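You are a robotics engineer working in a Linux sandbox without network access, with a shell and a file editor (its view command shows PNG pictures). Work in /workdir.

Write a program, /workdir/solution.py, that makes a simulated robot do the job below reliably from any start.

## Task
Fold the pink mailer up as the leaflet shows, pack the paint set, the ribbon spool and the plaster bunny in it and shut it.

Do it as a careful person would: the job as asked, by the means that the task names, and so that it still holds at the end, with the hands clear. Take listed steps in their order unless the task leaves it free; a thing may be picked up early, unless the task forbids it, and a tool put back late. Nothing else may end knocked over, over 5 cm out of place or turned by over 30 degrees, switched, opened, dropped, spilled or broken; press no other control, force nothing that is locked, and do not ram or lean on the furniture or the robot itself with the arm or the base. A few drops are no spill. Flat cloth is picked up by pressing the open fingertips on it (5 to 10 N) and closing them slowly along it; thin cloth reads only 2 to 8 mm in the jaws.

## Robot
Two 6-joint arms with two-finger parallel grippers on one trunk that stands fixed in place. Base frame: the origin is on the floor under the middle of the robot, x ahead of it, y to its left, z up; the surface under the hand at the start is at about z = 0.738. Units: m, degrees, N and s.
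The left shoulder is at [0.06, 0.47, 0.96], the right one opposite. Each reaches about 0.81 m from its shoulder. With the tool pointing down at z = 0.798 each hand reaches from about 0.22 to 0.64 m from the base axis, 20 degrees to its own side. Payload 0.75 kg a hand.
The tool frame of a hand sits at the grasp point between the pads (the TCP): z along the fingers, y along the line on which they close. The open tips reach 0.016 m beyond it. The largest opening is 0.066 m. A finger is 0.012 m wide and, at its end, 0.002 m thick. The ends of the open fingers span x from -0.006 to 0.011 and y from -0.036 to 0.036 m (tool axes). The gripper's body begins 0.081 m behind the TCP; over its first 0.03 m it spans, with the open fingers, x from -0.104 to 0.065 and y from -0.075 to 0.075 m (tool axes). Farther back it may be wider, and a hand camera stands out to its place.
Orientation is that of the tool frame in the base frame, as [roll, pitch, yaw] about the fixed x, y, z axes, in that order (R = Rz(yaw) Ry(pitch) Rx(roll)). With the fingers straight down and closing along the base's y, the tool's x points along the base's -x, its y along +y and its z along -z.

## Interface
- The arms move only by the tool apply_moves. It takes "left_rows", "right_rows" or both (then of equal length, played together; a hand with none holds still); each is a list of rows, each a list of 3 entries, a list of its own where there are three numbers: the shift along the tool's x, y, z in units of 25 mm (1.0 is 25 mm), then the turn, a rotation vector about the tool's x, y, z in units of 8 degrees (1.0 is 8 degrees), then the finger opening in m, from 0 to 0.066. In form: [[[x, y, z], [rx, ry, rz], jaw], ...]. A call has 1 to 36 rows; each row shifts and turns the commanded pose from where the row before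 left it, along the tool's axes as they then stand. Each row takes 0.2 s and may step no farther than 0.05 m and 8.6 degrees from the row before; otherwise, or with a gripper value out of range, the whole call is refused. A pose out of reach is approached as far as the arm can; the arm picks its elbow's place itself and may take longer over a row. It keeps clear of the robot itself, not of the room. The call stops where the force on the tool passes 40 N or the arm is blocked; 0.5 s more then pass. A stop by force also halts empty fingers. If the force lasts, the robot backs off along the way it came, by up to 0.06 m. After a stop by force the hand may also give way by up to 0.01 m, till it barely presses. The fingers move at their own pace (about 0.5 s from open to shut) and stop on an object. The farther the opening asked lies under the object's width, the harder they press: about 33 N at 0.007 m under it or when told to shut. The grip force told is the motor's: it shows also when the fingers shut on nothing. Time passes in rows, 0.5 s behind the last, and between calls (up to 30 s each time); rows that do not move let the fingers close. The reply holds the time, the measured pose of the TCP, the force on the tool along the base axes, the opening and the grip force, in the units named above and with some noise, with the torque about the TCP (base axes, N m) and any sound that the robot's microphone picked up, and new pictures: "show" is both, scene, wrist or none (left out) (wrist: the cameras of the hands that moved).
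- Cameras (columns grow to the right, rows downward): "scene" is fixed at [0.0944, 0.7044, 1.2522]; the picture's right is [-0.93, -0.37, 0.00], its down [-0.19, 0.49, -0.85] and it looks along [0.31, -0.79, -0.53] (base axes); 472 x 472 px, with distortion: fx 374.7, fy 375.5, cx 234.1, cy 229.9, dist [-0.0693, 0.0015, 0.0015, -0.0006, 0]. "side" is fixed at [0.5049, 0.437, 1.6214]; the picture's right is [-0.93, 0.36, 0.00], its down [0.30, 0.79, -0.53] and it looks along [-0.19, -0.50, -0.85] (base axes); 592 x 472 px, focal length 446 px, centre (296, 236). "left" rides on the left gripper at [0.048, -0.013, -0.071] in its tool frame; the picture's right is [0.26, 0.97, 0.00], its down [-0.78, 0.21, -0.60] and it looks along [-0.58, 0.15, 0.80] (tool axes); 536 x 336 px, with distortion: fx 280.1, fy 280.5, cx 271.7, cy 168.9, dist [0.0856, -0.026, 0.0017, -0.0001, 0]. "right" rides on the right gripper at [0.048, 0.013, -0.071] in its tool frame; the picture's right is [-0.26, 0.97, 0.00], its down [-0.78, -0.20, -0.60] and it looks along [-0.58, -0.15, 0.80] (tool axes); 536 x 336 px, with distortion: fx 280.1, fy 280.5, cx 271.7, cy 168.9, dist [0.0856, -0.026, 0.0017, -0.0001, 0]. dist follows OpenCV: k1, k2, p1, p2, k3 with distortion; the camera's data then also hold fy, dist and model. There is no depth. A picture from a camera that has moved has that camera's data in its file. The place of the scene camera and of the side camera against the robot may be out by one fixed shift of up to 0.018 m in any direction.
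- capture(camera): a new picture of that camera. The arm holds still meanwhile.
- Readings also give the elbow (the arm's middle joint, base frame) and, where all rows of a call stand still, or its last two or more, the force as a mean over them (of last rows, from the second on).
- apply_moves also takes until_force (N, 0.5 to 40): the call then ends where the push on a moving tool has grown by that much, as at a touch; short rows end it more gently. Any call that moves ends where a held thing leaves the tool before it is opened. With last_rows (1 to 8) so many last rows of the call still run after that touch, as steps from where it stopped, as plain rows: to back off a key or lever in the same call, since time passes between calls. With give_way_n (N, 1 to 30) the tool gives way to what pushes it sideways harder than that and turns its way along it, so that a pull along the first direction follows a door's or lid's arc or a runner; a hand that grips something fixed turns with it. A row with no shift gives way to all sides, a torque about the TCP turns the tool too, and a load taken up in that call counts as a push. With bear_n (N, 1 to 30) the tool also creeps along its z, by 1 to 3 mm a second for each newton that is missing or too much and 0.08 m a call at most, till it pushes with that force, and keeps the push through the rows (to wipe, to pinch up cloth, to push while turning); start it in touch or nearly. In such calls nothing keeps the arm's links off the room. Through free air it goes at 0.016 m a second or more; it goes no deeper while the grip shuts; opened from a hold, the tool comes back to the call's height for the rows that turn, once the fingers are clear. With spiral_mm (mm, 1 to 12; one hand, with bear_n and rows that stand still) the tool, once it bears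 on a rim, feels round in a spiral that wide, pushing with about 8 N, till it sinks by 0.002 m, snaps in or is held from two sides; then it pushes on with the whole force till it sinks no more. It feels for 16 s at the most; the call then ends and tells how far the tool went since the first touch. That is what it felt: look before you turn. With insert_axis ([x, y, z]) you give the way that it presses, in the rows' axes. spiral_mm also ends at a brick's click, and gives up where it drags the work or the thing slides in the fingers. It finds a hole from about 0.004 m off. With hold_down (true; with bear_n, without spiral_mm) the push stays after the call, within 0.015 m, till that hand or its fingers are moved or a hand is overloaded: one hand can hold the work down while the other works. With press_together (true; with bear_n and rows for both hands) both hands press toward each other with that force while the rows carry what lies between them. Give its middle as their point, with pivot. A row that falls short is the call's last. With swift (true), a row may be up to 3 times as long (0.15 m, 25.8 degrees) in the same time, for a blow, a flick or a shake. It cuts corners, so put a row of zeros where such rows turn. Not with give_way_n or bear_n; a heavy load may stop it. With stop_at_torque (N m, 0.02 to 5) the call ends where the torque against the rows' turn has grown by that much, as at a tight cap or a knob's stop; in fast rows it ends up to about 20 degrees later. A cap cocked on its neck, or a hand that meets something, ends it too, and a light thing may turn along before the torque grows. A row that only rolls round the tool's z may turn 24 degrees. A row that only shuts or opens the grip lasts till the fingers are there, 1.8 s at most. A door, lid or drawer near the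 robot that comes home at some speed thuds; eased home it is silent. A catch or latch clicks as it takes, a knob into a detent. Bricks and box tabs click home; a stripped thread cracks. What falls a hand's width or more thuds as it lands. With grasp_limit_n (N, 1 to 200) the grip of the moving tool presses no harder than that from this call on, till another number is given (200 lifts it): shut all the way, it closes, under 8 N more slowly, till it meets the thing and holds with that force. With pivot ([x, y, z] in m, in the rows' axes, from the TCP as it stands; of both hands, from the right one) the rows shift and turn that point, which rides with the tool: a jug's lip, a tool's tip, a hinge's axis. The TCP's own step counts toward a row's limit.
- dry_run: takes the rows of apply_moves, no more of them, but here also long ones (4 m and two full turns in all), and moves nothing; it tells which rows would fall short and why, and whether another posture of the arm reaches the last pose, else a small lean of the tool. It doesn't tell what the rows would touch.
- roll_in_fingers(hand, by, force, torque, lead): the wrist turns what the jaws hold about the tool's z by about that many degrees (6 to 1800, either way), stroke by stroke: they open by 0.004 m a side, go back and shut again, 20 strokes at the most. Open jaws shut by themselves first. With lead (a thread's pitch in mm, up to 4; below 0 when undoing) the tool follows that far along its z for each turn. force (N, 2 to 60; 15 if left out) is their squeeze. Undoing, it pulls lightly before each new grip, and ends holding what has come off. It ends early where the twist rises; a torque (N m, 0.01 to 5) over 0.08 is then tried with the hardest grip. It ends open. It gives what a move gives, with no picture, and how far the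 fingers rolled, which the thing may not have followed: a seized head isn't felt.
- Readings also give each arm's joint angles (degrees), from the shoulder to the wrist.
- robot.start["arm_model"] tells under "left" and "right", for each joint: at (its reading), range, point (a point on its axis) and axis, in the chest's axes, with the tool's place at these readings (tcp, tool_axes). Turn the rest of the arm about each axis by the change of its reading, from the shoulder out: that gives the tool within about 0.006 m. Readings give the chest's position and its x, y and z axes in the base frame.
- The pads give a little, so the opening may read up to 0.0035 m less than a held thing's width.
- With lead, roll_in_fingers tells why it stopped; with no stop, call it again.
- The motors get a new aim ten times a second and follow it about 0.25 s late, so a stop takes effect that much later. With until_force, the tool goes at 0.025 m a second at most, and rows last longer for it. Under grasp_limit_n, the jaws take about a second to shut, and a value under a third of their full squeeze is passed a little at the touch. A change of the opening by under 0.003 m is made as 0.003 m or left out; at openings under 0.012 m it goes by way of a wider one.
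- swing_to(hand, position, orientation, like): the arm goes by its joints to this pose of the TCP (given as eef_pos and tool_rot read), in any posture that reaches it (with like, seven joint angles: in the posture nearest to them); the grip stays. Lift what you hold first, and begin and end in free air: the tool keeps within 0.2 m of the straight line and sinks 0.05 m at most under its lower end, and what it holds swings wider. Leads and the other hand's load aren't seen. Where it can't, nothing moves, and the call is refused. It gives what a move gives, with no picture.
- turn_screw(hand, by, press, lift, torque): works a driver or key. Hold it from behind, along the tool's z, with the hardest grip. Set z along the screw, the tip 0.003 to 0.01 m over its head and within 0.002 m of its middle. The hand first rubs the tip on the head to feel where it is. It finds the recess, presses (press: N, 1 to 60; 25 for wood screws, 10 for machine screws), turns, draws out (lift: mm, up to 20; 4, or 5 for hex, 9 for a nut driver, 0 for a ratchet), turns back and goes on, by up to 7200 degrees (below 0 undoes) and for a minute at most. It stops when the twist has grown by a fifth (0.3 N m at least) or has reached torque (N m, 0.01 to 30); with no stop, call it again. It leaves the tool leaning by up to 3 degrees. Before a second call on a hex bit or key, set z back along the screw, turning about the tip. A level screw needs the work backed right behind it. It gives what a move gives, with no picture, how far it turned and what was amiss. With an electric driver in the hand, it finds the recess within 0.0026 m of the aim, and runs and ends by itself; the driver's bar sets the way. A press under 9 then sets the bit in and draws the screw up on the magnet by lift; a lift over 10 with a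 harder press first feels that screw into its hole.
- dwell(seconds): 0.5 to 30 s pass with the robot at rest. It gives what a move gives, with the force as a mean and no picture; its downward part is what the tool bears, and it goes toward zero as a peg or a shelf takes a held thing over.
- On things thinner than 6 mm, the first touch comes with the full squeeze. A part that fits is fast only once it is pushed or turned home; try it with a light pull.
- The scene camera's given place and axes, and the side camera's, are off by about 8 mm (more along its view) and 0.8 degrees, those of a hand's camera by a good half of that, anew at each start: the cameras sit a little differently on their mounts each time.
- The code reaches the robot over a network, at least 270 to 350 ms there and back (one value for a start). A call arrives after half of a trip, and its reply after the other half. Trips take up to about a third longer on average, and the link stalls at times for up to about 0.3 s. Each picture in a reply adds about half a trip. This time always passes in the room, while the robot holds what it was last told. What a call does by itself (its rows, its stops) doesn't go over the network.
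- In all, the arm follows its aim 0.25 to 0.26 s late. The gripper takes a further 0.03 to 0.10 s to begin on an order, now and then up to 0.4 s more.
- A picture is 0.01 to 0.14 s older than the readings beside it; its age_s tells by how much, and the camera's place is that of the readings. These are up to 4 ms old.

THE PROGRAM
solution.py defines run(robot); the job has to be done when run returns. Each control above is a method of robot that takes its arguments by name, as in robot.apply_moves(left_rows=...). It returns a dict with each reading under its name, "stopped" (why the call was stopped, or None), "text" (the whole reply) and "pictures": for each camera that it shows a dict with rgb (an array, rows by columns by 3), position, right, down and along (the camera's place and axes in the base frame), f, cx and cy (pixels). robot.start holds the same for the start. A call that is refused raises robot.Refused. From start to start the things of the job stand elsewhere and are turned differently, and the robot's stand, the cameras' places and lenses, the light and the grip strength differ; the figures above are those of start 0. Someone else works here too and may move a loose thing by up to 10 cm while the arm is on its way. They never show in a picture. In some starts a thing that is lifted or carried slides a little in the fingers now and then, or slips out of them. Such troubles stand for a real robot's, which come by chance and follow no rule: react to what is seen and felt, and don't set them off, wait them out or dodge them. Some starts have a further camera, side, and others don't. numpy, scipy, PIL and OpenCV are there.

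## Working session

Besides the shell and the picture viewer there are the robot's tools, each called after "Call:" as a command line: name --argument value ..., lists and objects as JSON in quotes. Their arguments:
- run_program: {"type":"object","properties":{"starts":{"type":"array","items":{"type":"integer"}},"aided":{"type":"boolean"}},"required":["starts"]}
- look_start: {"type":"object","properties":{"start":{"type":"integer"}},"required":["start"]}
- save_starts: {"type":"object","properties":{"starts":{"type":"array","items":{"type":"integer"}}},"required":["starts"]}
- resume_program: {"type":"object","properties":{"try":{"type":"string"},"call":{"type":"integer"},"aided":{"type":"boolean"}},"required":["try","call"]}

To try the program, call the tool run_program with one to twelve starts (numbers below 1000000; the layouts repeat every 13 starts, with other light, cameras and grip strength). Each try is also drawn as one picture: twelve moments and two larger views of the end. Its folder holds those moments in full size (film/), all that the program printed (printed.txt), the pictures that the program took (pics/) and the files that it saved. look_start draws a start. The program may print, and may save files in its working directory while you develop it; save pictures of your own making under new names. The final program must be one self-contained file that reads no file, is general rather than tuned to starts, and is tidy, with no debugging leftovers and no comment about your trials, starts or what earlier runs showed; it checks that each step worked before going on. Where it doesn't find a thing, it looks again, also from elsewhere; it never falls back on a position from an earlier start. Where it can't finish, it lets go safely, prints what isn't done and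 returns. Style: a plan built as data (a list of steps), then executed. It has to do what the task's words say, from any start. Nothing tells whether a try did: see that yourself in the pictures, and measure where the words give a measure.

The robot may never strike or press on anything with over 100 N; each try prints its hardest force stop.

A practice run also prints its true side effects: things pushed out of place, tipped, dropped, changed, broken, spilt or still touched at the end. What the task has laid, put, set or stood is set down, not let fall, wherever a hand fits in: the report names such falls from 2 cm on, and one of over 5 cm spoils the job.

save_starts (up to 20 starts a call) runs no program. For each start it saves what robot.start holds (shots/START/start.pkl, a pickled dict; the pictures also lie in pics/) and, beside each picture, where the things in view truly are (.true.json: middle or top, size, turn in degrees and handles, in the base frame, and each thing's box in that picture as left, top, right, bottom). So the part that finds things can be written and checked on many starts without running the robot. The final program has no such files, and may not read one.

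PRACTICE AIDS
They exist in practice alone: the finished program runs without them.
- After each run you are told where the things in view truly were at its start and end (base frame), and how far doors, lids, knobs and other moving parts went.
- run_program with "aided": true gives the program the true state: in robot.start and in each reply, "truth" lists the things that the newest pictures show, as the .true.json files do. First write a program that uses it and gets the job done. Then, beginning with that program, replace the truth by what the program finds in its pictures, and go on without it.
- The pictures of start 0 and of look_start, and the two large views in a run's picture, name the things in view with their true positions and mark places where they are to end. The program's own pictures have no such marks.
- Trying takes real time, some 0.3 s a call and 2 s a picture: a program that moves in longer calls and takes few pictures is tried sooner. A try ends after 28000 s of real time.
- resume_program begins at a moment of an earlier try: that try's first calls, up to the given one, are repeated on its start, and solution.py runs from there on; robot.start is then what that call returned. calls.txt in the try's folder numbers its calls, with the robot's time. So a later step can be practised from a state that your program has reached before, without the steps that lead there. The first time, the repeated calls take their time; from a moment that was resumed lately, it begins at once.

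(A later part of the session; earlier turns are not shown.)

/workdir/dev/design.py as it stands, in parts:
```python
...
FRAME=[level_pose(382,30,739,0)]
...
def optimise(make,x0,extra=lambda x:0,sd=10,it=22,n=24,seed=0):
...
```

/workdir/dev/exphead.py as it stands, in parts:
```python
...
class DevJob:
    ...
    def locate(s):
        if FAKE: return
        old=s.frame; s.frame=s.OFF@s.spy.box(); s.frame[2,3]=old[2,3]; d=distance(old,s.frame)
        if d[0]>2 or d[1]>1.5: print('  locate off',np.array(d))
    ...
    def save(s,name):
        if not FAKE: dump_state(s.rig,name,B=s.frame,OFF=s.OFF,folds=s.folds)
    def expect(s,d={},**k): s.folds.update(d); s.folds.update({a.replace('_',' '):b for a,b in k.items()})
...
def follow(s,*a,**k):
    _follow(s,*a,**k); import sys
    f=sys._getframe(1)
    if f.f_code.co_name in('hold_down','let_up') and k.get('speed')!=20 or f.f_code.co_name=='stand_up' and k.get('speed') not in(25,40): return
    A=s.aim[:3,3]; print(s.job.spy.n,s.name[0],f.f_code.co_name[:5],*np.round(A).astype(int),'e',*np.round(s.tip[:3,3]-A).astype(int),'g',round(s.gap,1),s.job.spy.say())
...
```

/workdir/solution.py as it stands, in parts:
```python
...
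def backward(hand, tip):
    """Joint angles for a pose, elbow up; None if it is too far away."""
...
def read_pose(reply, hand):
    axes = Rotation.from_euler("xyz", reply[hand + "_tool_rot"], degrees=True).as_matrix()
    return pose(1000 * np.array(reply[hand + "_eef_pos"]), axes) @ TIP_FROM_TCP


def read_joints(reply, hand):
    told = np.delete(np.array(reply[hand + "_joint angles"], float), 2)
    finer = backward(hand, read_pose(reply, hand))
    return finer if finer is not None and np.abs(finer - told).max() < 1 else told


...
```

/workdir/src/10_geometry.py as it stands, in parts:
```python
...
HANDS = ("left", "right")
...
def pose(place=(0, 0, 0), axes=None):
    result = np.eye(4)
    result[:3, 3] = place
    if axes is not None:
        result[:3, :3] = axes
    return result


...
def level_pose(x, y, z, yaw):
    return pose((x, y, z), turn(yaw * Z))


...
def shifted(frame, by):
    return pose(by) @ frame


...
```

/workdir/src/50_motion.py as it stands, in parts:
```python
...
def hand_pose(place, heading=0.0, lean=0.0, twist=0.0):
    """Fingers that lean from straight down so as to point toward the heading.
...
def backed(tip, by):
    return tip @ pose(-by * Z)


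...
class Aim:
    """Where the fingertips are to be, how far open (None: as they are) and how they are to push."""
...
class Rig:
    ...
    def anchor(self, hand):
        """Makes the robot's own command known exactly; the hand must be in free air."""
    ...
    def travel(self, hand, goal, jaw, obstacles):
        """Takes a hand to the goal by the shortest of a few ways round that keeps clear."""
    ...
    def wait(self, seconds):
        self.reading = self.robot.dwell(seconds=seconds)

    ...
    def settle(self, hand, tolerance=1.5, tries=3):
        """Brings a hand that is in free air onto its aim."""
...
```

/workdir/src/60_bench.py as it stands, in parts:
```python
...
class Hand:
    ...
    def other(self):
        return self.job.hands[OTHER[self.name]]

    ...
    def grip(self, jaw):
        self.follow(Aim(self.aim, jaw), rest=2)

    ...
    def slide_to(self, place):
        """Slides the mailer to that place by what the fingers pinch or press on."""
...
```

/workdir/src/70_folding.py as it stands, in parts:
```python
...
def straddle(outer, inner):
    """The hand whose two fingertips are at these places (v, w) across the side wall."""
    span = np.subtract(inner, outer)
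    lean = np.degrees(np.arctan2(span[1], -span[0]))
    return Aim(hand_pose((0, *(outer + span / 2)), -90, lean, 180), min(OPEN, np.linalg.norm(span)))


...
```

Call:
resume_program --try "043_start9" --call 218 --aided true

```text
start 9: the program ran to its end; ended at 578 s after 17 calls; force stops 0; side effects: kit box front is still touched; picture: runs/044_start9/film.png
truly, at the start (base frame, m): pink mailer middle [0.335, -0.019, 0.742], turned -77.0 degrees; paint set middle [0.558, -0.388, 0.757], turned -171.0 degrees; pink mailer inside top [0.339, -0.018, 0.744], turned -77.0 degrees; ribbon spool middle [0.55, -0.318, 0.756], turned -174.0 degrees; plaster bunny middle [0.566, -0.468, 0.776], turned -84.0 degrees; pink mailer back wall middle [0.426, 0.001, 0.742], turned to -0.0 degrees (shut 90.0, open 0.0); pink mailer left outer wall middle [0.307, 0.106, 0.742], turned to -0.0 degrees (shut 90.0, open 0.0); pink mailer left back ear middle [0.4, 0.114, 0.742], turned to 0.0 degrees (shut 90.0, open 0.0); pink mailer front wall middle [0.244, -0.04, 0.742], turned to 0.0 degrees (shut 90.0, open 0.0); pink mailer left wall top middle [0.299, 0.143, 0.742], turned to 0.0 degrees (shut 90.0, open 0.0); pink mailer left front ear middle [0.22, 0.074, 0.742], turned to -0.0 degrees (shut 90.0, open 0.0); pink mailer right outer wall middle [0.363, -0.144, 0.742], turned to -0.0 degrees (shut 90.0, open 0.0); pink mailer right back ear middle [0.45, -0.113, 0.742], turned to 0.0 degrees (shut 90.0, open 0.0); pink mailer lid middle [0.516, 0.021, 0.742], turned to -0.0 degrees (shut 90.0, open 0.0); pink mailer left inner wall middle [0.291, 0.179, 0.742], turned to 0.0 degrees (shut 90.0, open 0.0); pink mailer right front ear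 middle [0.27, -0.153, 0.742], turned to -0.0 degrees (shut 90.0, open 0.0)
truly, at the end (base frame, m): pink mailer middle [0.388, -0.003, 0.743], turned -89.0 degrees; paint set middle [0.558, -0.388, 0.757], turned -171.0 degrees; pink mailer inside top [0.392, -0.003, 0.745], turned -89.0 degrees; ribbon spool middle [0.55, -0.318, 0.756], turned -174.0 degrees; plaster bunny middle [0.566, -0.468, 0.776], turned -84.0 degrees; pink mailer left wall top middle [0.386, 0.087, 0.814], turned to 69.5 degrees (shut 90.0, open 0.0); pink mailer left inner wall middle [0.386, 0.083, 0.781], turned to 109.2 degrees (shut 90.0, open 0.0); pink mailer left outer wall middle [0.386, 0.09, 0.778], turned to 89.9 degrees (shut 90.0, open 0.0); pink mailer left back ear middle [0.423, 0.088, 0.78], turned to 89.5 degrees (shut 90.0, open 0.0); pink mailer right front ear middle [0.357, -0.096, 0.777], turned to 86.3 degrees (shut 90.0, open 0.0); pink mailer front wall middle [0.328, -0.005, 0.777], turned to 87.9 degrees (shut 90.0, open 0.0); pink mailer left front ear middle [0.353, 0.086, 0.778], turned to 89.6 degrees (shut 90.0, open 0.0); pink mailer back wall middle [0.452, -0.002, 0.777], turned to 82.8 degrees (shut 90.0, open 0.0); pink mailer right back ear middle [0.428, -0.093, 0.779], turned to 87.3 degrees (shut 90.0, open 0.0); pink mailer right outer wall middle [0.391, -0.131, 0.743], turned to 0.5 degrees (shut 90.0, open 0.0); pink mailer left lid wing middle [0.509, 0.107, 0.829], turned to -11.8 degrees (shut 90.0, open 0.0)
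truly, parts that move: pink mailer back wall turns from 90 (shut) to 0 (open) degrees: -0 at the start, -0 to 82.8 on the way, 82.8 at the end; pink mailer left outer wall turns from 90 (shut) to 0 (open) degrees: -0 at the start, -0 to 90.3 on the way, 89.9 at the end; pink mailer left back ear turns from 90 (shut) to 0 (open) degrees: 0 at the start, 0 to 94.8 on the way, 89.5 at the end; pink mailer front wall turns from 90 (shut) to 0 (open) degrees: 0 at the start, 0 to 88.1 on the way, 87.9 at the end; pink mailer left wall top turns from 90 (shut) to 0 (open) degrees: 0 at the start, -2.3 to 98.5 on the way, 69.5 at the end; pink mailer left front ear turns from 90 (shut) to 0 (open) degrees: -0 at the start, -0 to 90 on the way, 89.6 at the end; pink mailer right outer wall turns from 90 (shut) to 0 (open) degrees: -0 at the start, -0 to 0.5 on the way, 0.5 at the end; pink mailer right back ear turns from 90 (shut) to 0 (open) degrees: 0 at the start, 0 to 87.4 on the way, 87.3 at the end
```

```bash
cd /workdir && ./out
```

```text
/workdir/runs/044_start9/
220 l body 0 97 68 e 2 1 0 g 45.4 @384,0,1 BW80 FW88 LBE87 LFE88 LIW28 LLW-12 LOW70 LWT61 L-62 RBE87 RFE86 RLW-13 TF-1
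221 l body 0 78 65 e 2 1 0 g 42.6 LBE90 LFE89 LOW89 LWT60
222 l body 0 76 58 e 1 0 0 g 39.7 LBE94 LFE90 LIW44 LOW90 LWT68
223 l body 0 77 48 e 2 0 3 g 37.4 LBE95 LIW59 LWT69
   ! 224 stopped in row 4 (left hand): the held thing left the tool; the commanded pose is now the measured one
225 l body 0 81 36 e 7 0 7 g 30.1 @386,-1,1 BW81 LBE89 LFE89 LIW77 LOW88 LWT70
   ! 226 stopped in row 2 (left hand): the held thing left the tool; the commanded pose is now the measured one
227 l body 0 86 30 e 8 -2 12 g 18.9 @387,-2,1 BW82 LBE90 LFE90 LIW92 LOW90
   ! 228 stopped in row 2 (left hand): the held thing left the tool; the commanded pose is now the measured one
229 l body 0 89 28 e 8 -3 14 g 11.8 @387,-3,1 LIW103 LWT71
230 l grip 0 90 28 e 8 -3 14 g 10.6 LIW106 LWT70
== state sq at call 230
231 l body 0 90 25 e 8 -2 17 g 9.0 LIW110 LWT69
[-2.5, 5.6, 11.7] 20.3
232 l body 0 90 22 e 9 -2 19 g 8.6 BW83 LIW108 LWT72
[-3.7, 4.8, 16.0] 19.0
233 l body 9 87 41 e 2 0 2 g 8.6 @389,-3,1 t1 LIW109 LWT71
234 l grip 9 87 41 e 5 -4 11 g 50.6 t0 LWT70
  wait 1 @388,-3,1
```

```bash
cd /workdir && python3 - <<'E'
import pickle,numpy as np,sys
sys.path.insert(0,'.')
import solution as S
L=pickle.load(open('runs/044_start9/log.pkl','rb'))
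print(L[-1]['rep'].keys())
print(L[5]['rep']['text'][:1200])
for l in L[3:]:
    r=l['rep']
    print(l['n'],[ (S.backward(h,l['arms'][h][2])-S.read_joints(r,h)).round(1).tolist() for h in S.HANDS], r.get('sound'), r['left_grasp_force'], (S.read_pose(r,'left')[:3,3]).round(1),(S.read_pose(r,'right')[:3,3]).round(1))
E
```

```text
dict_keys(['stopped', 'text', 't', 'left_eef_pos', 'left_tool_rot', 'left_contact_force', 'left_mean force', 'left_ft_torque', 'left_finger_gap', 'left_grasp_force', 'left_joint angles', 'left_elbow', 'right_eef_pos', 'right_tool_rot', 'right_contact_force', 'right_mean force', 'right_ft_torque', 'right_finger_gap', 'right_grasp_force', 'right_joint angles', 'right_elbow', 'chest position', 'chest axes', 'truth'])
t: 560.4
left_eef_pos: [0.3907, 0.0819, 0.7996]
left_tool_rot: [179.2, 0.3, -178.6]
left_contact_force: [-4.0, 4.4, -0.1]
left_ft_torque: [-0.06, -0.14, 0.0]
left_finger_gap: 0.0307
left_grasp_force: 0.7
left_joint angles: [49.8, 42.6, 0.0, 75.6, -0.8, 62.3, 51.6]
left_elbow: [0.219, 0.281, 1.1408]
right_eef_pos: [0.3204, -0.0522, 0.7962]
right_tool_rot: [175.9, -34.2, 95.4]
right_contact_force: [-2.6, -1.1, -0.3]
right_ft_torque: [0.28, -0.07, -0.05]
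right_finger_gap: 0.0019
right_grasp_force: 25.0
right_joint angles: [49.9, 30.4, 0.0, 109.0, 60.5, 23.7, 82.8]
right_elbow: [0.191, -0.315, 1.1889]
left joints allow a turn about the tool's z of: [220.0, -120.0]
chest position: [0.0001, -0.0, 0.9602]
chest axes: [[1.0, 0.0, 0.0], [0.0, 1.0, 0.0], [0.0, 0.0, 1.0]]
stopped in row 4 (left hand): the held thing left the tool; the commanded pose is now the measured one
222 [[0.7, -0.4, -0.7, 0.1, -0.2, 0.3], [0.1, 0.3, 0.0, -0.1, 0.2, -0.4]] None 0.1 [385.4  75.  798.4] [320.2 -40.6 784.5]
223 [[0.7, -0.2, -0.5, -0.1, -0.4, 0.6], [0.1, 0.3, 0.0, -0.1, 0.2, -0.4]] None 1.5 [386.6  75.5 791.7] [320.2 -40.6 784.5]
224 [[0.3, 0.2, 0.4, -0.2, -1.6, 0.3], [0.2, 0.3, 0.1, 0.4, 0.1, -0.9]] None 0.7 [388.   82.1 783.6] [320.5 -40.9 784.6]
225 [[0.2, 0.2, 0.3, 0.4, -0.4, -0.0], [0.4, 0.3, 0.1, 0.5, 0.0, -1.0]] None 0.3 [391.3  79.7 783.2] [322.  -42.1 784.8]
226 [[0.1, -0.9, 0.5, 0.5, -0.7, -0.4], [0.5, 0.3, 0.2, 0.9, -0.0, -1.6]] None 3.2 [392.3  83.1 782.6] [322.5 -42.6 784.7]
227 [[0.2, -0.7, 0.3, 0.4, -0.3, -0.2], [0.5, 0.3, 0.1, 0.9, -0.0, -1.5]] None 3.9 [392.5  82.9 782.5] [322.5 -42.7 784.6]
228 [[0.2, -0.5, -0.0, 0.3, 0.1, -0.2], [0.6, 0.3, 0.2, 1.3, -0.2, -2.3]] None 6.4 [392.7  85.6 782.4] [322.9 -43.1 784.6]
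229 [[0.2, -0.5, -0.1, 0.3, 0.1, -0.2], [0.6, 0.3, 0.3, 1.3, -0.3, -2.2]] None 6.2 [392.6  85.8 782.4] [322.9 -43.2 784.6]
230 [[0.2, -0.5, -0.1, 0.3, 0.1, -0.2], [0.6, 0.3, 0.3, 1.3, -0.3, -2.2]] None 24.4 [392.6  85.8 782.4] [322.9 -43.2 784.6]
231 [[0.2, 1.5, -0.1, 0.3, -0.2, -0.1], [0.7, 0.3, 0.2, 1.3, -0.3, -2.1]] None 20.3 [392.9  86.  782.3] [323.1 -43.4 784.6]
232 [[0.2, 1.7, 0.1, 0.3, -0.6, 0.0], [0.7, 0.3, 0.3, 1.7, -0.3, -2.4]] None 19.0 [393.3  86.  781.8] [323.3 -43.7 784.6]
233 [[-0.2, -1.9, -0.6, 0.2, -0.3, 0.2], [0.8, 0.3, 0.3, 1.5, -0.3, -2.3]] None 19.7 [395.1  85.8 783.9] [324.7 -43.9 785.1]
234 [[-0.1, -0.9, -0.7, 0.1, 0.4, 0.1], [0.8, 0.3, 0.3, 1.5, -0.3, -2.1]] None 0.2 [398.5  81.7 792.8] [324.7 -44.  785. ]
235 [[-0.1, -0.9, -0.7, 0.1, 0.4, 0.1], [0.8, 0.3, 0.3, 1.5, -0.3, -2.1]] None 0.2 [398.5  81.7 792.8] [324.7 -44.  785. ]
```

View /workdir/runs/044_start9/film.png

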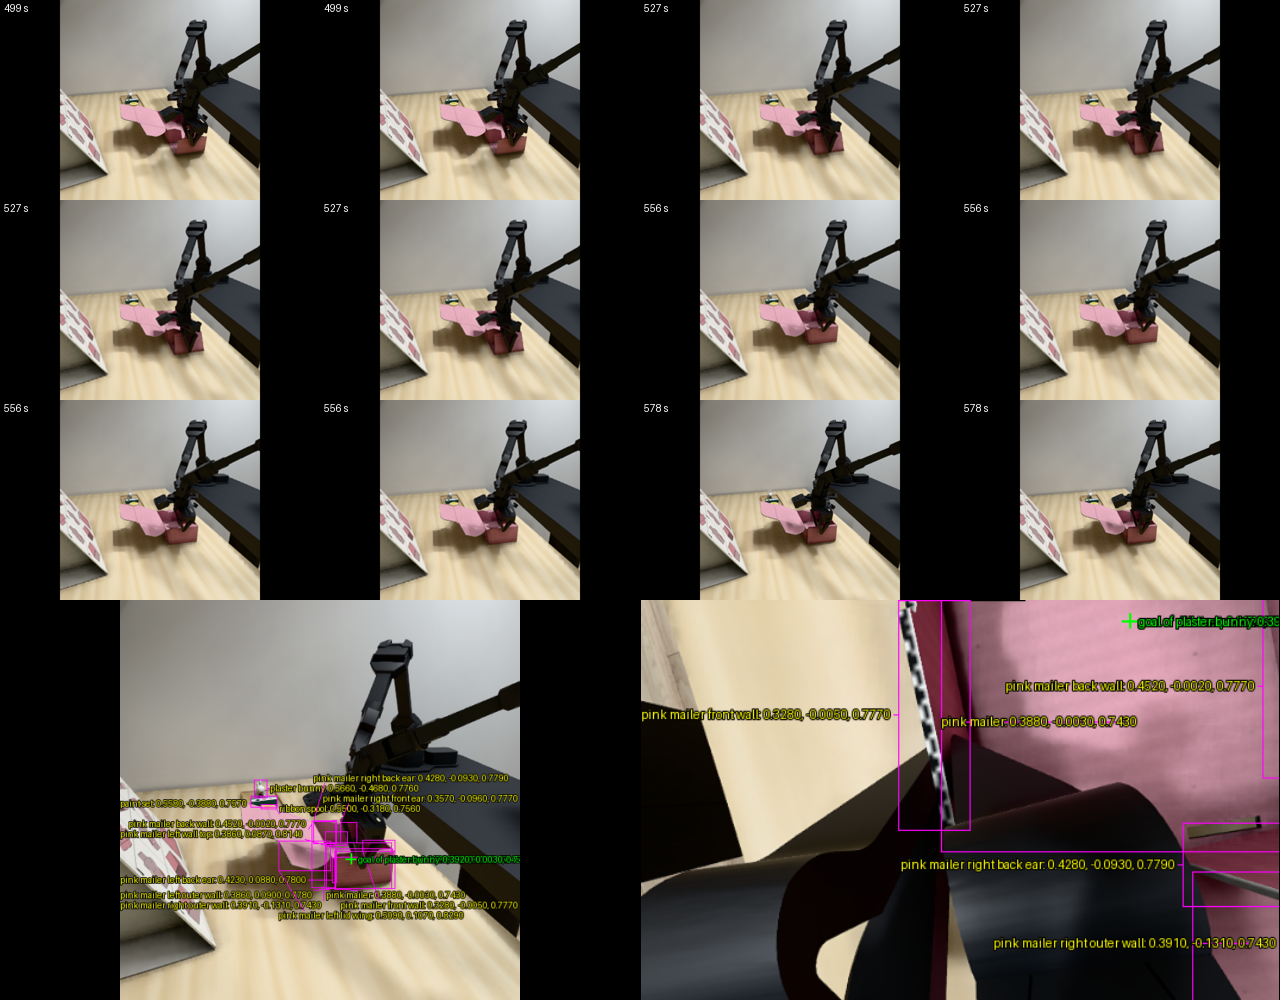

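```bash
cd /workdir && cat > dev/exp.py <<'E'
STATE='044_start9/state_sq.pkl'
def body(job):
    job.locate(); hand=job.left
    hand.follow(hand.tip); hand.grip(40); job.wait(1)
    hand.follow(shifted(hand.aim,50*Z)); job.wait(2); job.locate(); rig.anchor('left')
    T=hand_pose((0,89,74),twist=90)
    hand.follow(Aim(shifted(T,15*Z),40)); hand.follow(shifted(T,5*Z)); hand.settle()
    for f in (0,5,10,15,20,25):
        hand.follow(Aim(T,push=-f*Z),rest=2); print(rig.reading['left_contact_force'])
    hand.follow(shifted(T,15*Z)); job.wait(2); job.save('one')
E
./mk
```

```text
calls 16 ok
```

Call:
resume_program --try "044_start9" --call 230 --aided true

```text
start 9: the program ran to its end; ended at 602 s after 19 calls; force stops 0; side effects: kit box front is still touched; picture: runs/045_start9/film.png
truly, at the start (base frame, m): pink mailer middle [0.335, -0.019, 0.742], turned -77.0 degrees; paint set middle [0.558, -0.388, 0.757], turned -171.0 degrees; pink mailer inside top [0.339, -0.018, 0.744], turned -77.0 degrees; ribbon spool middle [0.55, -0.318, 0.756], turned -174.0 degrees; plaster bunny middle [0.566, -0.468, 0.776], turned -84.0 degrees; pink mailer back wall middle [0.426, 0.001, 0.742], turned to -0.0 degrees (shut 90.0, open 0.0); pink mailer left outer wall middle [0.307, 0.106, 0.742], turned to -0.0 degrees (shut 90.0, open 0.0); pink mailer left back ear middle [0.4, 0.114, 0.742], turned to 0.0 degrees (shut 90.0, open 0.0); pink mailer front wall middle [0.244, -0.04, 0.742], turned to 0.0 degrees (shut 90.0, open 0.0); pink mailer left wall top middle [0.299, 0.143, 0.742], turned to 0.0 degrees (shut 90.0, open 0.0); pink mailer left front ear middle [0.22, 0.074, 0.742], turned to -0.0 degrees (shut 90.0,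 open 0.0); pink mailer right outer wall middle [0.363, -0.144, 0.742], turned to -0.0 degrees (shut 90.0, open 0.0); pink mailer right back ear middle [0.45, -0.113, 0.742], turned to 0.0 degrees (shut 90.0, open 0.0); pink mailer lid middle [0.516, 0.021, 0.742], turned to -0.0 degrees (shut 90.0, open 0.0); pink mailer left inner wall middle [0.291, 0.179, 0.742], turned to 0.0 degrees (shut 90.0, open 0.0); pink mailer right front ear middle [0.27, -0.153, 0.742], turned to -0.0 degrees (shut 90.0, open 0.0)
truly, at the end (base frame, m): pink mailer middle [0.388, -0.003, 0.743], turned -88.0 degrees; paint set middle [0.558, -0.388, 0.757], turned -171.0 degrees; pink mailer inside top [0.392, -0.003, 0.744], turned -88.0 degrees; ribbon spool middle [0.55, -0.318, 0.756], turned -174.0 degrees; plaster bunny middle [0.566, -0.468, 0.776], turned -84.0 degrees; pink mailer left inner wall middle [0.385, 0.105, 0.812], turned to 62.6 degrees (shut 90.0, open 0.0); pink mailer right front ear middle [0.357, -0.096, 0.777], turned to 86.3 degrees (shut 90.0, open 0.0); pink mailer front wall middle [0.328, -0.005, 0.777], turned to 88.1 degrees (shut 90.0, open 0.0); pink mailer left wall top middle [0.384, 0.137, 0.796], turned to 49.4 degrees (shut 90.0, open 0.0); pink mailer left back ear middle [0.424, 0.092, 0.779], turned to 80.7 degrees (shut 90.0, open 0.0); pink mailer left front ear middle [0.352, 0.087, 0.777], turned to 87.5 degrees (shut 90.0, open 0.0); pink mailer left outer wall middle [0.385, 0.114, 0.768], turned to 46.7 degrees (shut 90.0, open 0.0); pink mailer right back ear middle [0.429, -0.093, 0.779], turned to 87.3 degrees (shut 90.0, open 0.0); pink mailer right outer wall middle [0.392, -0.131, 0.743], turned to 0.4 degrees (shut 90.0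, open 0.0); pink mailer left lid wing middle [0.511, 0.107, 0.826], turned to -11.8 degrees (shut 90.0, open 0.0); pink mailer back wall middle [0.453, -0.001, 0.777], turned to 80.9 degrees (shut 90.0, open 0.0)
truly, parts that move: pink mailer back wall turns from 90 (shut) to 0 (open) degrees: -0 at the start, -0 to 82.4 on the way, 80.9 at the end; pink mailer left outer wall turns from 90 (shut) to 0 (open) degrees: -0 at the start, -0 to 90.3 on the way, 46.7 at the end; pink mailer left back ear turns from 90 (shut) to 0 (open) degrees: 0 at the start, 0 to 94.8 on the way, 80.7 at the end; pink mailer front wall turns from 90 (shut) to 0 (open) degrees: 0 at the start, 0 to 88.5 on the way, 88.1 at the end; pink mailer left wall top turns from 90 (shut) to 0 (open) degrees: 0 at the start, 0 to 71.3 on the way, 49.4 at the end; pink mailer left front ear turns from 90 (shut) to 0 (open) degrees: -0 at the start, -0 to 90 on the way, 87.5 at the end; pink mailer right outer wall turns from 90 (shut) to 0 (open) degrees: -0 at the start, -0 to 0.4 on the way, 0.4 at the end; pink mailer right back ear turns from 90 (shut) to 0 (open) degrees: 0 at the start, 0 to 87.4 on the way, 87.3 at the end
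```

```bash
cd /workdir && ./out
```

```text
/workdir/runs/045_start9/
  locate off [4.2 0. ]
231 l body 5 90 41 e 3 0 2 g 8.6 @390,-4,1 t1 BW82 FW88 LBE90 LFE90 LIW111 LLW-12 LOW90 LWT69 L-62 RBE87 RFE86 RLW-13 TF-1
232 l grip 5 90 41 e 6 -4 11 g 39.7 @389,-4,1 t0 LBE89 LFE89 LIW73 LOW87 LWT63
  wait 1 
234 l body 5 90 91 e 5 -3 11 g 39.7 @389,-3,1 BW81 LBE86 LFE88 LIW58 LOW51 LWT53
  wait 2 
237 l body 0 89 89 e -2 -2 -3 g 39.7 @389,-3,2
238 l body 0 89 79 e -2 -3 -1 g 39.7 LIW60 LOW50 LWT55
242 l body 0 89 74 e 1 -1 2 g 39.7 @388,-3,2 LBE85
[-2.1, 2.0, 3.9]
243 l body 0 89 74 e 1 -1 2 g 39.7 LIW61
[-1.5, 1.8, 8.7]
244 l body 0 89 74 e 1 -1 2 g 39.7 LBE86 LIW63 LWT53
[-4.5, 4.4, 13.1]
245 l body 0 89 74 e 1 -2 1 g 39.7 BW82 LBE88 LIW65 LOW51 LWT52
[0.9, -2.7, 17.1]
246 l body 0 89 74 e 1 -2 1 g 39.7 LBE89 LIW66 LWT50
[-1.4, 0.1, 20.3]
247 l body 0 89 74 e 1 -3 0 g 39.7 LBE91 LIW68 LOW52 LWT49
[5.0, -6.4, 25.4]
248 l body 0 89 89 e 3 1 1 g 39.7 BW81 LBE81 LIW63 LOW47
  wait 2 
== state one at call 249
```

```bash
cd /workdir && python3 - <<'E'
s=open('dev/exp.py').read()
s=s.replace("    job.locate(); hand=job.left\n    hand.follow(hand.tip); hand.grip(40)","    hand=job.left\n    for d in (3,3): hand.follow(shifted(hand.aim,-d*Z),speed=10)\n    hand.follow(hand.tip); hand.grip(50)")
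open('dev/exp.py','w').write(s)
E
./mk
```

```text
calls 18 okVET _follow(s,*a,**k); import sys | l:LIW.rail=3@1 /2
VET _follow(s,*a,**k); import sys | l:LIW.rail=-0@1 /2
```

Call:
resume_program --try "044_start9" --call 230 --aided true

```text
start 9: the program ran to its end; ended at 602 s after 19 calls; force stops 0; side effects: kit box front is still touched; picture: runs/046_start9/film.png
truly, at the start (base frame, m): pink mailer middle [0.335, -0.019, 0.742], turned -77.0 degrees; paint set middle [0.558, -0.388, 0.757], turned -171.0 degrees; pink mailer inside top [0.339, -0.018, 0.744], turned -77.0 degrees; ribbon spool middle [0.55, -0.318, 0.756], turned -174.0 degrees; plaster bunny middle [0.566, -0.468, 0.776], turned -84.0 degrees; pink mailer back wall middle [0.426, 0.001, 0.742], turned to -0.0 degrees (shut 90.0, open 0.0); pink mailer left outer wall middle [0.307, 0.106, 0.742], turned to -0.0 degrees (shut 90.0, open 0.0); pink mailer left back ear middle [0.4, 0.114, 0.742], turned to 0.0 degrees (shut 90.0, open 0.0); pink mailer front wall middle [0.244, -0.04, 0.742], turned to 0.0 degrees (shut 90.0, open 0.0); pink mailer left wall top middle [0.299, 0.143, 0.742], turned to 0.0 degrees (shut 90.0, open 0.0); pink mailer left front ear middle [0.22, 0.074, 0.742], turned to -0.0 degrees (shut 90.0, open 0.0); pink mailer right outer wall middle [0.363, -0.144, 0.742], turned to -0.0 degrees (shut 90.0, open 0.0); pink mailer right back ear middle [0.45, -0.113, 0.742], turned to 0.0 degrees (shut 90.0, open 0.0); pink mailer lid middle [0.516, 0.021, 0.742], turned to -0.0 degrees (shut 90.0, open 0.0); pink mailer left inner wall middle [0.291, 0.179, 0.742], turned to 0.0 degrees (shut 90.0, open 0.0); pink mailer right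 front ear middle [0.27, -0.153, 0.742], turned to -0.0 degrees (shut 90.0, open 0.0)
truly, at the end (base frame, m): pink mailer middle [0.388, -0.003, 0.743], turned -88.0 degrees; paint set middle [0.558, -0.388, 0.757], turned -171.0 degrees; pink mailer inside top [0.392, -0.003, 0.744], turned -88.0 degrees; ribbon spool middle [0.55, -0.318, 0.756], turned -174.0 degrees; plaster bunny middle [0.566, -0.468, 0.776], turned -84.0 degrees; pink mailer left inner wall middle [0.385, 0.103, 0.812], turned to 64.9 degrees (shut 90.0, open 0.0); pink mailer right front ear middle [0.357, -0.096, 0.777], turned to 86.3 degrees (shut 90.0, open 0.0); pink mailer front wall middle [0.328, -0.005, 0.777], turned to 88.0 degrees (shut 90.0, open 0.0); pink mailer left wall top middle [0.384, 0.136, 0.798], turned to 48.1 degrees (shut 90.0, open 0.0); pink mailer left back ear middle [0.424, 0.092, 0.779], turned to 81.4 degrees (shut 90.0, open 0.0); pink mailer left outer wall middle [0.384, 0.113, 0.768], turned to 48.4 degrees (shut 90.0, open 0.0); pink mailer right back ear middle [0.429, -0.093, 0.78], turned to 87.3 degrees (shut 90.0, open 0.0); pink mailer right outer wall middle [0.392, -0.131, 0.743], turned to 0.6 degrees (shut 90.0, open 0.0); pink mailer left lid wing middle [0.51, 0.108, 0.826], turned to -11.8 degrees (shut 90.0, open 0.0); pink mailer back wall middle [0.453, -0.001, 0.777], turned to 80.9 degrees (shut 90.0, open 0.0); pink mailer lid middle [0.512, 0.001, 0.831], turned to -60.6 degrees (shut 90.0, open 0.0)
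truly, parts that move: pink mailer back wall turns from 90 (shut) to 0 (open) degrees: -0 at the start, -0 to 82.7 on the way, 80.9 at the end; pink mailer left outer wall turns from 90 (shut) to 0 (open) degrees: -0 at the start, -0 to 90.2 on the way, 48.4 at the end; pink mailer left back ear turns from 90 (shut) to 0 (open) degrees: 0 at the start, 0 to 91.5 on the way, 81.4 at the end; pink mailer front wall turns from 90 (shut) to 0 (open) degrees: 0 at the start, 0 to 88.2 on the way, 88 at the end; pink mailer left wall top turns from 90 (shut) to 0 (open) degrees: 0 at the start, 0 to 69.7 on the way, 48.1 at the end; pink mailer left front ear turns from 90 (shut) to 0 (open) degrees: -0 at the start, -0 to -0 on the way, -0 at the end; pink mailer right outer wall turns from 90 (shut) to 0 (open) degrees: -0 at the start, -0 to 0.6 on the way, 0.6 at the end; pink mailer right back ear turns from 90 (shut) to 0 (open) degrees: 0 at the start, 0 to 87.3 on the way, 87.3 at the end
```

```bash
cd /workdir && ./out
```

```text
/workdir/runs/046_start9/
231 l body 0 90 25 e 8 -3 16 g 9.0 @387,-3,1 BW82 FW88 LBE90 LFE90 LIW110 LLW-12 LOW90 LWT69 L-61 RBE87 RFE86 RLW-13 TF-1
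232 l body 0 90 22 e 9 -2 19 g 8.6 @387,-4,1 BW83 LIW111
233 l body 9 87 41 e 2 0 2 g 8.6 @389,-3,1 t1 LIW112 LWT68 ROW1
234 l grip 9 87 41 e 5 -4 13 g 50.6 t0 BW82 LBE89 LIW68 LOW86 LWT60
  wait 1 
236 l body 9 87 91 e 4 -3 10 g 50.6 @388,-3,1 BW81 LBE86 LIW59 LOW51 LWT52
  wait 2 
  locate off [5. 0.]
239 l body 0 89 89 e -2 -2 -3 g 41.3 @388,-3,2
240 l body 0 89 79 e -1 -2 -1 g 41.3 LIW61 LWT54
242 l body 0 89 74 e 0 -1 2 g 41.6 LBE85
[-1.6, 1.0, 5.5]
243 l body 0 89 74 e 0 -2 2 g 41.6 LBE86
[-0.4, -1.6, 9.7]
244 l body 0 89 74 e 0 -2 2 g 41.6 LBE87 LIW65 LOW52 LWT51
[-3.6, 2.1, 15.1]
245 l body 0 89 74 e 0 -3 1 g 41.6 BW82 LBE88 LIW66 LWT50
[0.4, -3.3, 18.2]
246 l body 0 89 74 e 0 -3 1 g 41.6 LBE89 LIW68 LWT48
[0.0, -3.1, 21.7]
247 l body 0 89 74 e 0 -4 0 g 41.6 LBE92 LIW69 LOW53 LWT47
[2.8, -4.6, 25.7]
248 l body 0 89 89 e 1 1 0 g 41.3 BW81 LBE81 LIW65 LOW48 LWT48
  wait 2 
== state one at call 249
```

```bash
cd /workdir && cat > tmp/d1.py <<'E'
import sys; sys.path.insert(0,'dev')
from design import *
import design
design.FRAME[0]=level_pose(383,0,739,0)
F={'front wall':88,'back wall':80,'lid':-60,'left outer wall':90,'left wall top':55,'left inner wall':122}
for s in HANDS:
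    for e in ('front','back'): F[f'{s} {e} ear']=88
for us in (0,20):
  def make(u,h,l,tw):
    return [({'left':(hand_pose((us,90,35),twist=180),11,np.zeros(3)),'right':(hand_pose((u,-88,76),h,l,tw),2,-20*Z)},F,{'left':('LOW','LIW','LWT','LFE','LBE'),'right':('LOW','LIW','LWT','LFE','LBE')})]
  for x0 in ((-38,-30,45,-30),(-38,-30,45,150),(-38,-30,45,60),(-38,-30,45,-120)):
    x=optimise(make,x0,extra=lambda x:0.3*max(0,-x[0]-40)+0.1*abs(x[2]))
    T=make(*x)[0][0]['right'][0]; print(us,T[:3,:3].T.round(2).tolist())
E
python3 tmp/d1.py
```

```text
[-40, -55, 67, -53] -6.5  hands=2@0  r:FW.f=2@0  r:platform=8@0  r:table=16@0  r:J4=26@0  r:RFE.rail=30@0
0 [[0.25, -0.3, 0.92], [-0.81, -0.58, 0.03], [0.53, -0.75, -0.39]]
[-42, -9, 56, 179] -6.4  hands=0@0  r:FW.f=4@0  r:platform=6@0  r:J2=29@0  r:q3=33@0  l:FW.f=40@0
0 [[-0.57, -0.05, -0.82], [0.08, 0.99, -0.12], [0.82, -0.13, -0.56]]
[-41, -1, 58, 91] -4.7  hands=2@0  r:platform=5@0  r:FW.f=5@0  r:J2=15@0  r:q3=20@0  l:FW.f=40@0
0 [[-0.0, 1.0, -0.03], [0.53, 0.03, 0.85], [0.85, -0.01, -0.53]]
[-44, -12, 58, -95] -5.5  hands=3@0  r:platform=4@0  r:FW.f=4@0  r:J2=32@0  r:q3=38@0  l:FW.f=40@0
0 [[-0.14, -0.98, 0.1], [-0.54, -0.01, -0.84], [0.83, -0.18, -0.53]]
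[-40, -2, 49, -85] 1.6  r:FW.f=8@0  hands=8@0  r:platform=14@0  r:J6=17@0  r:q3=23@0  l:BW.f=30@0
20 [[0.05, -0.99, 0.09], [-0.66, -0.1, -0.75], [0.75, -0.03, -0.66]]
[-40, -8, 47, 177] 0.8  hands=6@0  r:FW.f=8@0  r:platform=22@0  r:q3=28@0  r:J2=30@0  l:BW.f=30@0
20 [[-0.68, 0.01, -0.73], [0.08, 0.99, -0.06], [0.72, -0.1, -0.68]]
[-41, -2, 49, 88] 2.2  r:FW.f=9@0  hands=9@0  r:platform=13@0  r:q3=20@0  r:J2=20@0  l:BW.f=30@0
20 [[0.03, 1.0, 0.0], [0.66, -0.02, 0.75], [0.75, -0.03, -0.66]]
[-40, 1, 50, -84] 1.7  r:FW.f=8@0  hands=9@0  r:platform=13@0  r:J6=15@0  r:q3=19@0  l:BW.f=30@0
20 [[0.07, -1.0, 0.07], [-0.64, -0.1, -0.76], [0.77, 0.01, -0.64]]
```

```bash
cd /workdir && cat > dev/exp.py <<'E'
STATE='040_start9/state_sq.pkl'
def body(job):
    job.locate(); hand=job.left
    def P(): print('    ',rig.reading['left_contact_force'],rig.reading['left_grasp_force'])
    for lean,jaw in ((10,18),(20,22),(20,0)):
        T=hand_pose((0,84,33),90,lean,180)@pose((0,11,0)); hand.follow(Aim(T,jaw),speed=20,rest=1); P()
    for f in (8,16,24): hand.follow(Aim(T,push=-f*Z),rest=1); P()
    for lean in (25,30,35):
        T=hand_pose((0,84,33),90,lean,180)@pose((0,hand.gap/2,0)); hand.follow(Aim(T,push=-24*Z),speed=20,rest=1); P()
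    hand.follow(hand.tip); hand.grip(50); job.wait(1)
E
./mk
```

```text
calls 8 
s
    ~~~~~~~^^^^^^^^^^
  File "/workdir/solution.py", line 839, in follow
    self.rig.move(paths, speed, rest, **options)
    ~~~~~~~~~~~~~^^^^^^^^^^^^^^^^^^^^^^^^^^^^^^^
  File "/workdir/solution.py", line 715, in move
    self.vet(ways)
    ~~~~~~~~^^^^^^
  File "/workdir/dev/fake.py", line 37, in v2
    if stop: raise S.Trouble('far')
             ^^^^^^^^^^^^^^^^^^^^^^
solution.Trouble: farVET _follow(s,*a,**k); import sys | l:q3=35@0 /1
VET _follow(s,*a,**k); import sys | l:FAR=0@0 hands=1@0 /1
```

Call:
resume_program --try "040_start9" --call 211 --aided true

```text
start 9: the program ran to its end; ended at 547 s after 7 calls; force stops 1, the hardest at 40 N; side effects: kit box front is still touched; kit box left side is still touched; kit box left inner is still touched; picture: runs/047_start9/film.png
truly, at the start (base frame, m): pink mailer middle [0.335, -0.019, 0.742], turned -77.0 degrees; paint set middle [0.558, -0.388, 0.757], turned -171.0 degrees; pink mailer inside top [0.339, -0.018, 0.744], turned -77.0 degrees; ribbon spool middle [0.55, -0.318, 0.756], turned -174.0 degrees; plaster bunny middle [0.566, -0.468, 0.776], turned -84.0 degrees; pink mailer back wall middle [0.426, 0.001, 0.742], turned to -0.0 degrees (shut 90.0, open 0.0); pink mailer left outer wall middle [0.307, 0.106, 0.742], turned to -0.0 degrees (shut 90.0, open 0.0); pink mailer left back ear middle [0.4, 0.114, 0.742], turned to 0.0 degrees (shut 90.0, open 0.0); pink mailer front wall middle [0.244, -0.04, 0.742], turned to 0.0 degrees (shut 90.0, open 0.0); pink mailer left wall top middle [0.299, 0.143, 0.742], turned to 0.0 degrees (shut 90.0, open 0.0); pink mailer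 left front ear middle [0.22, 0.074, 0.742], turned to -0.0 degrees (shut 90.0, open 0.0); pink mailer right outer wall middle [0.363, -0.144, 0.742], turned to -0.0 degrees (shut 90.0, open 0.0); pink mailer right back ear middle [0.45, -0.113, 0.742], turned to 0.0 degrees (shut 90.0, open 0.0); pink mailer lid middle [0.516, 0.021, 0.742], turned to -0.0 degrees (shut 90.0, open 0.0); pink mailer left inner wall middle [0.291, 0.179, 0.742], turned to 0.0 degrees (shut 90.0, open 0.0); pink mailer right front ear middle [0.27, -0.153, 0.742], turned to -0.0 degrees (shut 90.0, open 0.0)
truly, at the end (base frame, m): pink mailer middle [0.385, -0.001, 0.742], turned -89.0 degrees; paint set middle [0.558, -0.388, 0.757], turned -171.0 degrees; pink mailer inside top [0.389, 0.0, 0.744], turned -89.0 degrees; ribbon spool middle [0.55, -0.318, 0.756], turned -174.0 degrees; plaster bunny middle [0.566, -0.468, 0.776], turned -84.0 degrees; pink mailer left inner wall middle [0.383, 0.086, 0.781], turned to 120.1 degrees (shut 90.0, open 0.0); pink mailer left outer wall middle [0.383, 0.092, 0.777], turned to 90.4 degrees (shut 90.0, open 0.0); pink mailer left wall top middle [0.383, 0.089, 0.813], turned to 59.5 degrees (shut 90.0, open 0.0); pink mailer left back ear middle [0.421, 0.09, 0.779], turned to 90.0 degrees (shut 90.0, open 0.0); pink mailer left front ear middle [0.349, 0.089, 0.777], turned to 90.0 degrees (shut 90.0, open 0.0); pink mailer right front ear middle [0.353, -0.093, 0.777], turned to 86.3 degrees (shut 90.0, open 0.0); pink mailer front wall middle [0.324, -0.002, 0.777], turned to 87.7 degrees (shut 90.0, open 0.0); pink mailer back wall middle [0.449, 0.001, 0.777], turned to 81.5 degrees (shut 90.0, open 0.0); pink mailer right back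 ear middle [0.425, -0.091, 0.779], turned to 87.3 degrees (shut 90.0, open 0.0); pink mailer right outer wall middle [0.387, -0.129, 0.743], turned to 0.1 degrees (shut 90.0, open 0.0); pink mailer left lid wing middle [0.508, 0.109, 0.826], turned to -11.8 degrees (shut 90.0, open 0.0)
truly, parts that move: pink mailer back wall turns from 90 (shut) to 0 (open) degrees: -0 at the start, -0 to 81.5 on the way, 81.5 at the end; pink mailer left outer wall turns from 90 (shut) to 0 (open) degrees: -0 at the start, -0 to 90.4 on the way, 90.4 at the end; pink mailer left back ear turns from 90 (shut) to 0 (open) degrees: 0 at the start, 0 to 90.1 on the way, 90 at the end; pink mailer front wall turns from 90 (shut) to 0 (open) degrees: 0 at the start, 0 to 87.8 on the way, 87.7 at the end; pink mailer left wall top turns from 90 (shut) to 0 (open) degrees: 0 at the start, 0 to 59.5 on the way, 59.5 at the end; pink mailer left front ear turns from 90 (shut) to 0 (open) degrees: -0 at the start, -0 to 90.3 on the way, 90 at the end; pink mailer right outer wall turns from 90 (shut) to 0 (open) degrees: -0 at the start, -0 to 0.2 on the way, 0.1 at the end; pink mailer right back ear turns from 90 (shut) to 0 (open) degrees: 0 at the start, 0 to 87.4 on the way, 87.3 at the end
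```

```bash
cd /workdir && ./out
```

```text
/workdir/runs/047_start9/
212 l body 0 95 35 e -1 -5 0 g 18.6 @382,2,3 BW80 FW88 LBE90 LFE90 LIW124 LLW-12 LOW90 LWT44 L-62 RBE87 RFE86 RLW-13 TF-1
     [-4.3, 5.8, 3.1] 8.7
213 l body 0 94 37 e 0 -1 -2 g 23.7 LIW123 LWT48
     [-7.0, 12.8, 3.0] 7.4
214 l body 0 94 37 e 2 1 -1 g 18.6 @383,1,2 BW81 LIW124 LWT54
     [0.5, 1.1, 6.2] 23.4
215 l body 0 94 37 e 2 1 -1 g 17.6 LIW122 LWT56
     [0.3, 1.4, 14.5] 21.2
216 l body 0 94 37 e 2 2 -1 g 17.3 LIW121 LWT58
     [-8.2, 13.6, 22.6] 20.0
217 l body 0 94 37 e 2 2 -1 g 17.0 LIW120 LWT59
     [-0.1, 2.2, 32.2] 19.8
   ! 218 stops so far: 1, the hardest at 40 N
   ! 218 stopped in row 2 (left hand): the force on the tool passed its limit at 40 N (the readings are from after the stop); the commanded pose is now the measured one
      for hand, way in ways.items()}, rest, **options)
               ^^^^^^^^^^^^^^^^^^^^^^^^^^^^^^^^^^^^^^^^^^^^^^^^
  File "solution.py", line 679, in send
    raise Trouble(stopped or "an arm fell short of its aim")
<run_path>.Trouble: stopped in row 2 (left hand): the force on the tool passed its limit at 40 N (the readings are from after the stop); the commanded pose is now the measured one
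```

```bash
cd /workdir && cat > dev/exp.py <<'E'
STATE='040_start9/state_sq.pkl'
def body(job):
    job.locate(); hand=job.left; other=job.right
    def P(): print('    ',rig.reading['right_contact_force'],round(hand.gap,1),rig.reading['left_grasp_force'])
    hand.follow(Aim(hand_pose((0,86,38),twist=180),20),hand_pose((28,86,38),twist=180),speed=20)
    hand.follow(Aim(hand_pose((28,90,38),twist=180),12)); hand.grip(0)
    job.expect(left_outer_wall=90,left_wall_top=55,left_inner_wall=122)
    other.follow(other.tip); other.grip(30); other.follow(backed(other.aim,45)); job.locate()
    T=hand_pose((-33,-88,75),-5,46,88)
    other.travel(shifted(T,15*Z),0); other.follow(shifted(T,4*Z)); other.settle(); job.save('top')
    for f in (0,5,10,15,20,25,30):
        other.follow(Aim(T,push=-f*Z),rest=2); P()
    other.follow(shifted(T,15*Z)); hand.grip(50); job.wait(1); job.save('one')
E
./mk
```

```text
calls 19 okVET self.rig.travel(self.name, self.in_room(goal).po | hands=7@40 /41
VET _follow(s,*a,**k); import sys | hands=7@3 /4
```

Call:
resume_program --try "040_start9" --call 211 --aided true

```text
start 9: the program ran to its end; ended at 549 s after 6 calls; force stops 0; side effects: kit box left side is still touched; kit box left inner is still touched; picture: runs/048_start9/film.png
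truly, at the start (base frame, m): pink mailer middle [0.335, -0.019, 0.742], turned -77.0 degrees; paint set middle [0.558, -0.388, 0.757], turned -171.0 degrees; pink mailer inside top [0.339, -0.018, 0.744], turned -77.0 degrees; ribbon spool middle [0.55, -0.318, 0.756], turned -174.0 degrees; plaster bunny middle [0.566, -0.468, 0.776], turned -84.0 degrees; pink mailer back wall middle [0.426, 0.001, 0.742], turned to -0.0 degrees (shut 90.0, open 0.0); pink mailer left outer wall middle [0.307, 0.106, 0.742], turned to -0.0 degrees (shut 90.0, open 0.0); pink mailer left back ear middle [0.4, 0.114, 0.742], turned to 0.0 degrees (shut 90.0, open 0.0); pink mailer front wall middle [0.244, -0.04, 0.742], turned to 0.0 degrees (shut 90.0, open 0.0); pink mailer left wall top middle [0.299, 0.143, 0.742], turned to 0.0 degrees (shut 90.0, open 0.0); pink mailer left front ear middle [0.22, 0.074, 0.742], turned to -0.0 degrees (shut 90.0, open 0.0); pink mailer right outer wall middle [0.363, -0.144, 0.742], turned to -0.0 degrees (shut 90.0, open 0.0); pink mailer right back ear middle [0.45, -0.113, 0.742], turned to 0.0 degrees (shut 90.0, open 0.0); pink mailer lid middle [0.516, 0.021, 0.742], turned to -0.0 degrees (shut 90.0, open 0.0); pink mailer left inner wall middle [0.291, 0.179, 0.742], turned to 0.0 degrees (shut 90.0, open 0.0); pink mailer right front ear middle [0.27, -0.153, 0.742], turned to -0.0 degrees (shut 90.0, open 0.0)
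truly, at the end (base frame, m): pink mailer middle [0.401, 0.001, 0.743], turned -89.0 degrees; paint set middle [0.558, -0.388, 0.757], turned -171.0 degrees; pink mailer inside top [0.405, 0.001, 0.745], turned -89.0 degrees; ribbon spool middle [0.55, -0.318, 0.756], turned -174.0 degrees; plaster bunny middle [0.566, -0.468, 0.776], turned -84.0 degrees; pink mailer left inner wall middle [0.4, 0.088, 0.781], turned to 120.5 degrees (shut 90.0, open 0.0); pink mailer left outer wall middle [0.4, 0.094, 0.777], turned to 90.4 degrees (shut 90.0, open 0.0); pink mailer left wall top middle [0.4, 0.091, 0.813], turned to 59.0 degrees (shut 90.0, open 0.0); pink mailer left back ear middle [0.437, 0.091, 0.779], turned to 90.0 degrees (shut 90.0, open 0.0); pink mailer right front ear middle [0.367, -0.091, 0.779], turned to 86.3 degrees (shut 90.0, open 0.0); pink mailer front wall middle [0.339, 0.0, 0.777], turned to 85.9 degrees (shut 90.0, open 0.0); pink mailer back wall middle [0.465, 0.002, 0.777], turned to 81.4 degrees (shut 90.0, open 0.0); pink mailer left lid wing middle [0.524, 0.11, 0.826], turned to -11.8 degrees (shut 90.0, open 0.0); pink mailer right back ear middle [0.44, -0.09, 0.78], turned to 87.3 degrees (shut 90.0, open 0.0); pink mailer right outer wall middle [0.402, -0.127, 0.744], turned to 0.3 degrees (shut 90.0, open 0.0); pink mailer lid middle [0.524, 0.003, 0.831], turned to -61.2 degrees (shut 90.0, open 0.0)
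truly, parts that move: pink mailer back wall turns from 90 (shut) to 0 (open) degrees: -0 at the start, -0 to 81.4 on the way, 81.4 at the end; pink mailer left outer wall turns from 90 (shut) to 0 (open) degrees: -0 at the start, -0 to 90.4 on the way, 90.4 at the end; pink mailer left back ear turns from 90 (shut) to 0 (open) degrees: 0 at the start, 0 to 90 on the way, 90 at the end; pink mailer front wall turns from 90 (shut) to 0 (open) degrees: 0 at the start, 0 to 87.7 on the way, 85.9 at the end; pink mailer left wall top turns from 90 (shut) to 0 (open) degrees: 0 at the start, 0 to 59 on the way, 59 at the end; pink mailer left front ear turns from 90 (shut) to 0 (open) degrees: -0 at the start, -0 to -0 on the way, -0 at the end; pink mailer right outer wall turns from 90 (shut) to 0 (open) degrees: -0 at the start, -0 to 0.4 on the way, 0.3 at the end; pink mailer right back ear turns from 90 (shut) to 0 (open) degrees: 0 at the start, 0 to 87.4 on the way, 87.3 at the end
```

```bash
cd /workdir && ./out
```

```text
/workdir/runs/048_start9/
212 l body 28 86 38 e -10 -4 -3 g 19.8 @389,-3,-1 BW80 FW86 LBE90 LFE90 LIW123 LLW-12 LOW90 LWT40 L-61 RBE87 RFE86 RLW-13 TF-1
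213 l body 28 90 38 e -9 -5 -3 g 13.4 @390,-3,-2 LIW124 LWT48
214 l grip 28 90 38 e -9 -4 -3 g 9.0 @390,-3,-1 BW81 LIW123 LWT55
215 r body -58 40 45 e 3 2 0 g 2.2 @393,-4,-1 LIW122 LWT57
216 r grip -58 40 45 e 5 2 0 g 30.1 @401,1,1 LIW121 LWT59
217 r body -59 66 82 e 0 -2 6 g 30.1 
  locate off [18.  1.]
 self.move({hand: [Aim(aim.pose) for aim in legs[0]] + legs[1] + legs[2]}, speed=200)
           ~~~~~~~~~^^^^^^^^^^^^^^^^^^^^^^^^^^^^^^^^^^^^^^^^^^^^^^^^^^^^^^^^^^^^^^^^^^^^^^^^^^^
  File "solution.py", line 715, in move
    self.vet(ways)
    ~~~~~~~~^^^^^^
  File "solution.py", line 700, in vet
    raise Trouble("an arm cannot follow its path")
<run_path>.Trouble: an arm cannot follow its path
```

```bash
cd /workdir && cat > dev/exp.py <<'E'
STATE='038_start9/state_side.pkl'
def body(job):
    job.locate(); hand=job.left; other=job.right
    def P(): print('    ',rig.reading['right_contact_force'],round(hand.gap,1),rig.reading['left_grasp_force'])
    def S(a,b): A=straddle(a,b); return Aim(shifted(A.pose,28*X),A.jaw)
    start = S((200, 44), (168, 76))
    hand.travel(start.pose,45)
    hand.follow(start, S((167, 44), (135, 76)), S((136, 54), (104, 86)), S((113, 54), (81, 86)))
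    hand.follow(*[S((96, min(54, inner[1])), inner) for inner in ((60,80),(56,65),(58,52),(66,42),(76,38),(83,38))], speed=20)
    hand.grip(0)
    job.expect(left_outer_wall=90,left_wall_top=55,left_inner_wall=122)
    other.follow(other.tip); other.grip(30); other.follow(backed(other.aim,45)); job.locate(); hand.slide_to((383,-30,0)); job.locate()
    T=hand_pose((-33,-88,75),-5,46,88)
    other.travel(shifted(T,15*Z-10*X),0); other.follow(shifted(T,4*Z)); other.settle(); job.save('top')
    for f in (0,5,10,15,20,25,30):
        other.follow(Aim(T,push=-f*Z),rest=2); P()
    other.follow(shifted(T,15*Z-10*X)); hand.grip(50); job.wait(1); job.save('one')
E
./mk
```

```text
calls 21 ok
```

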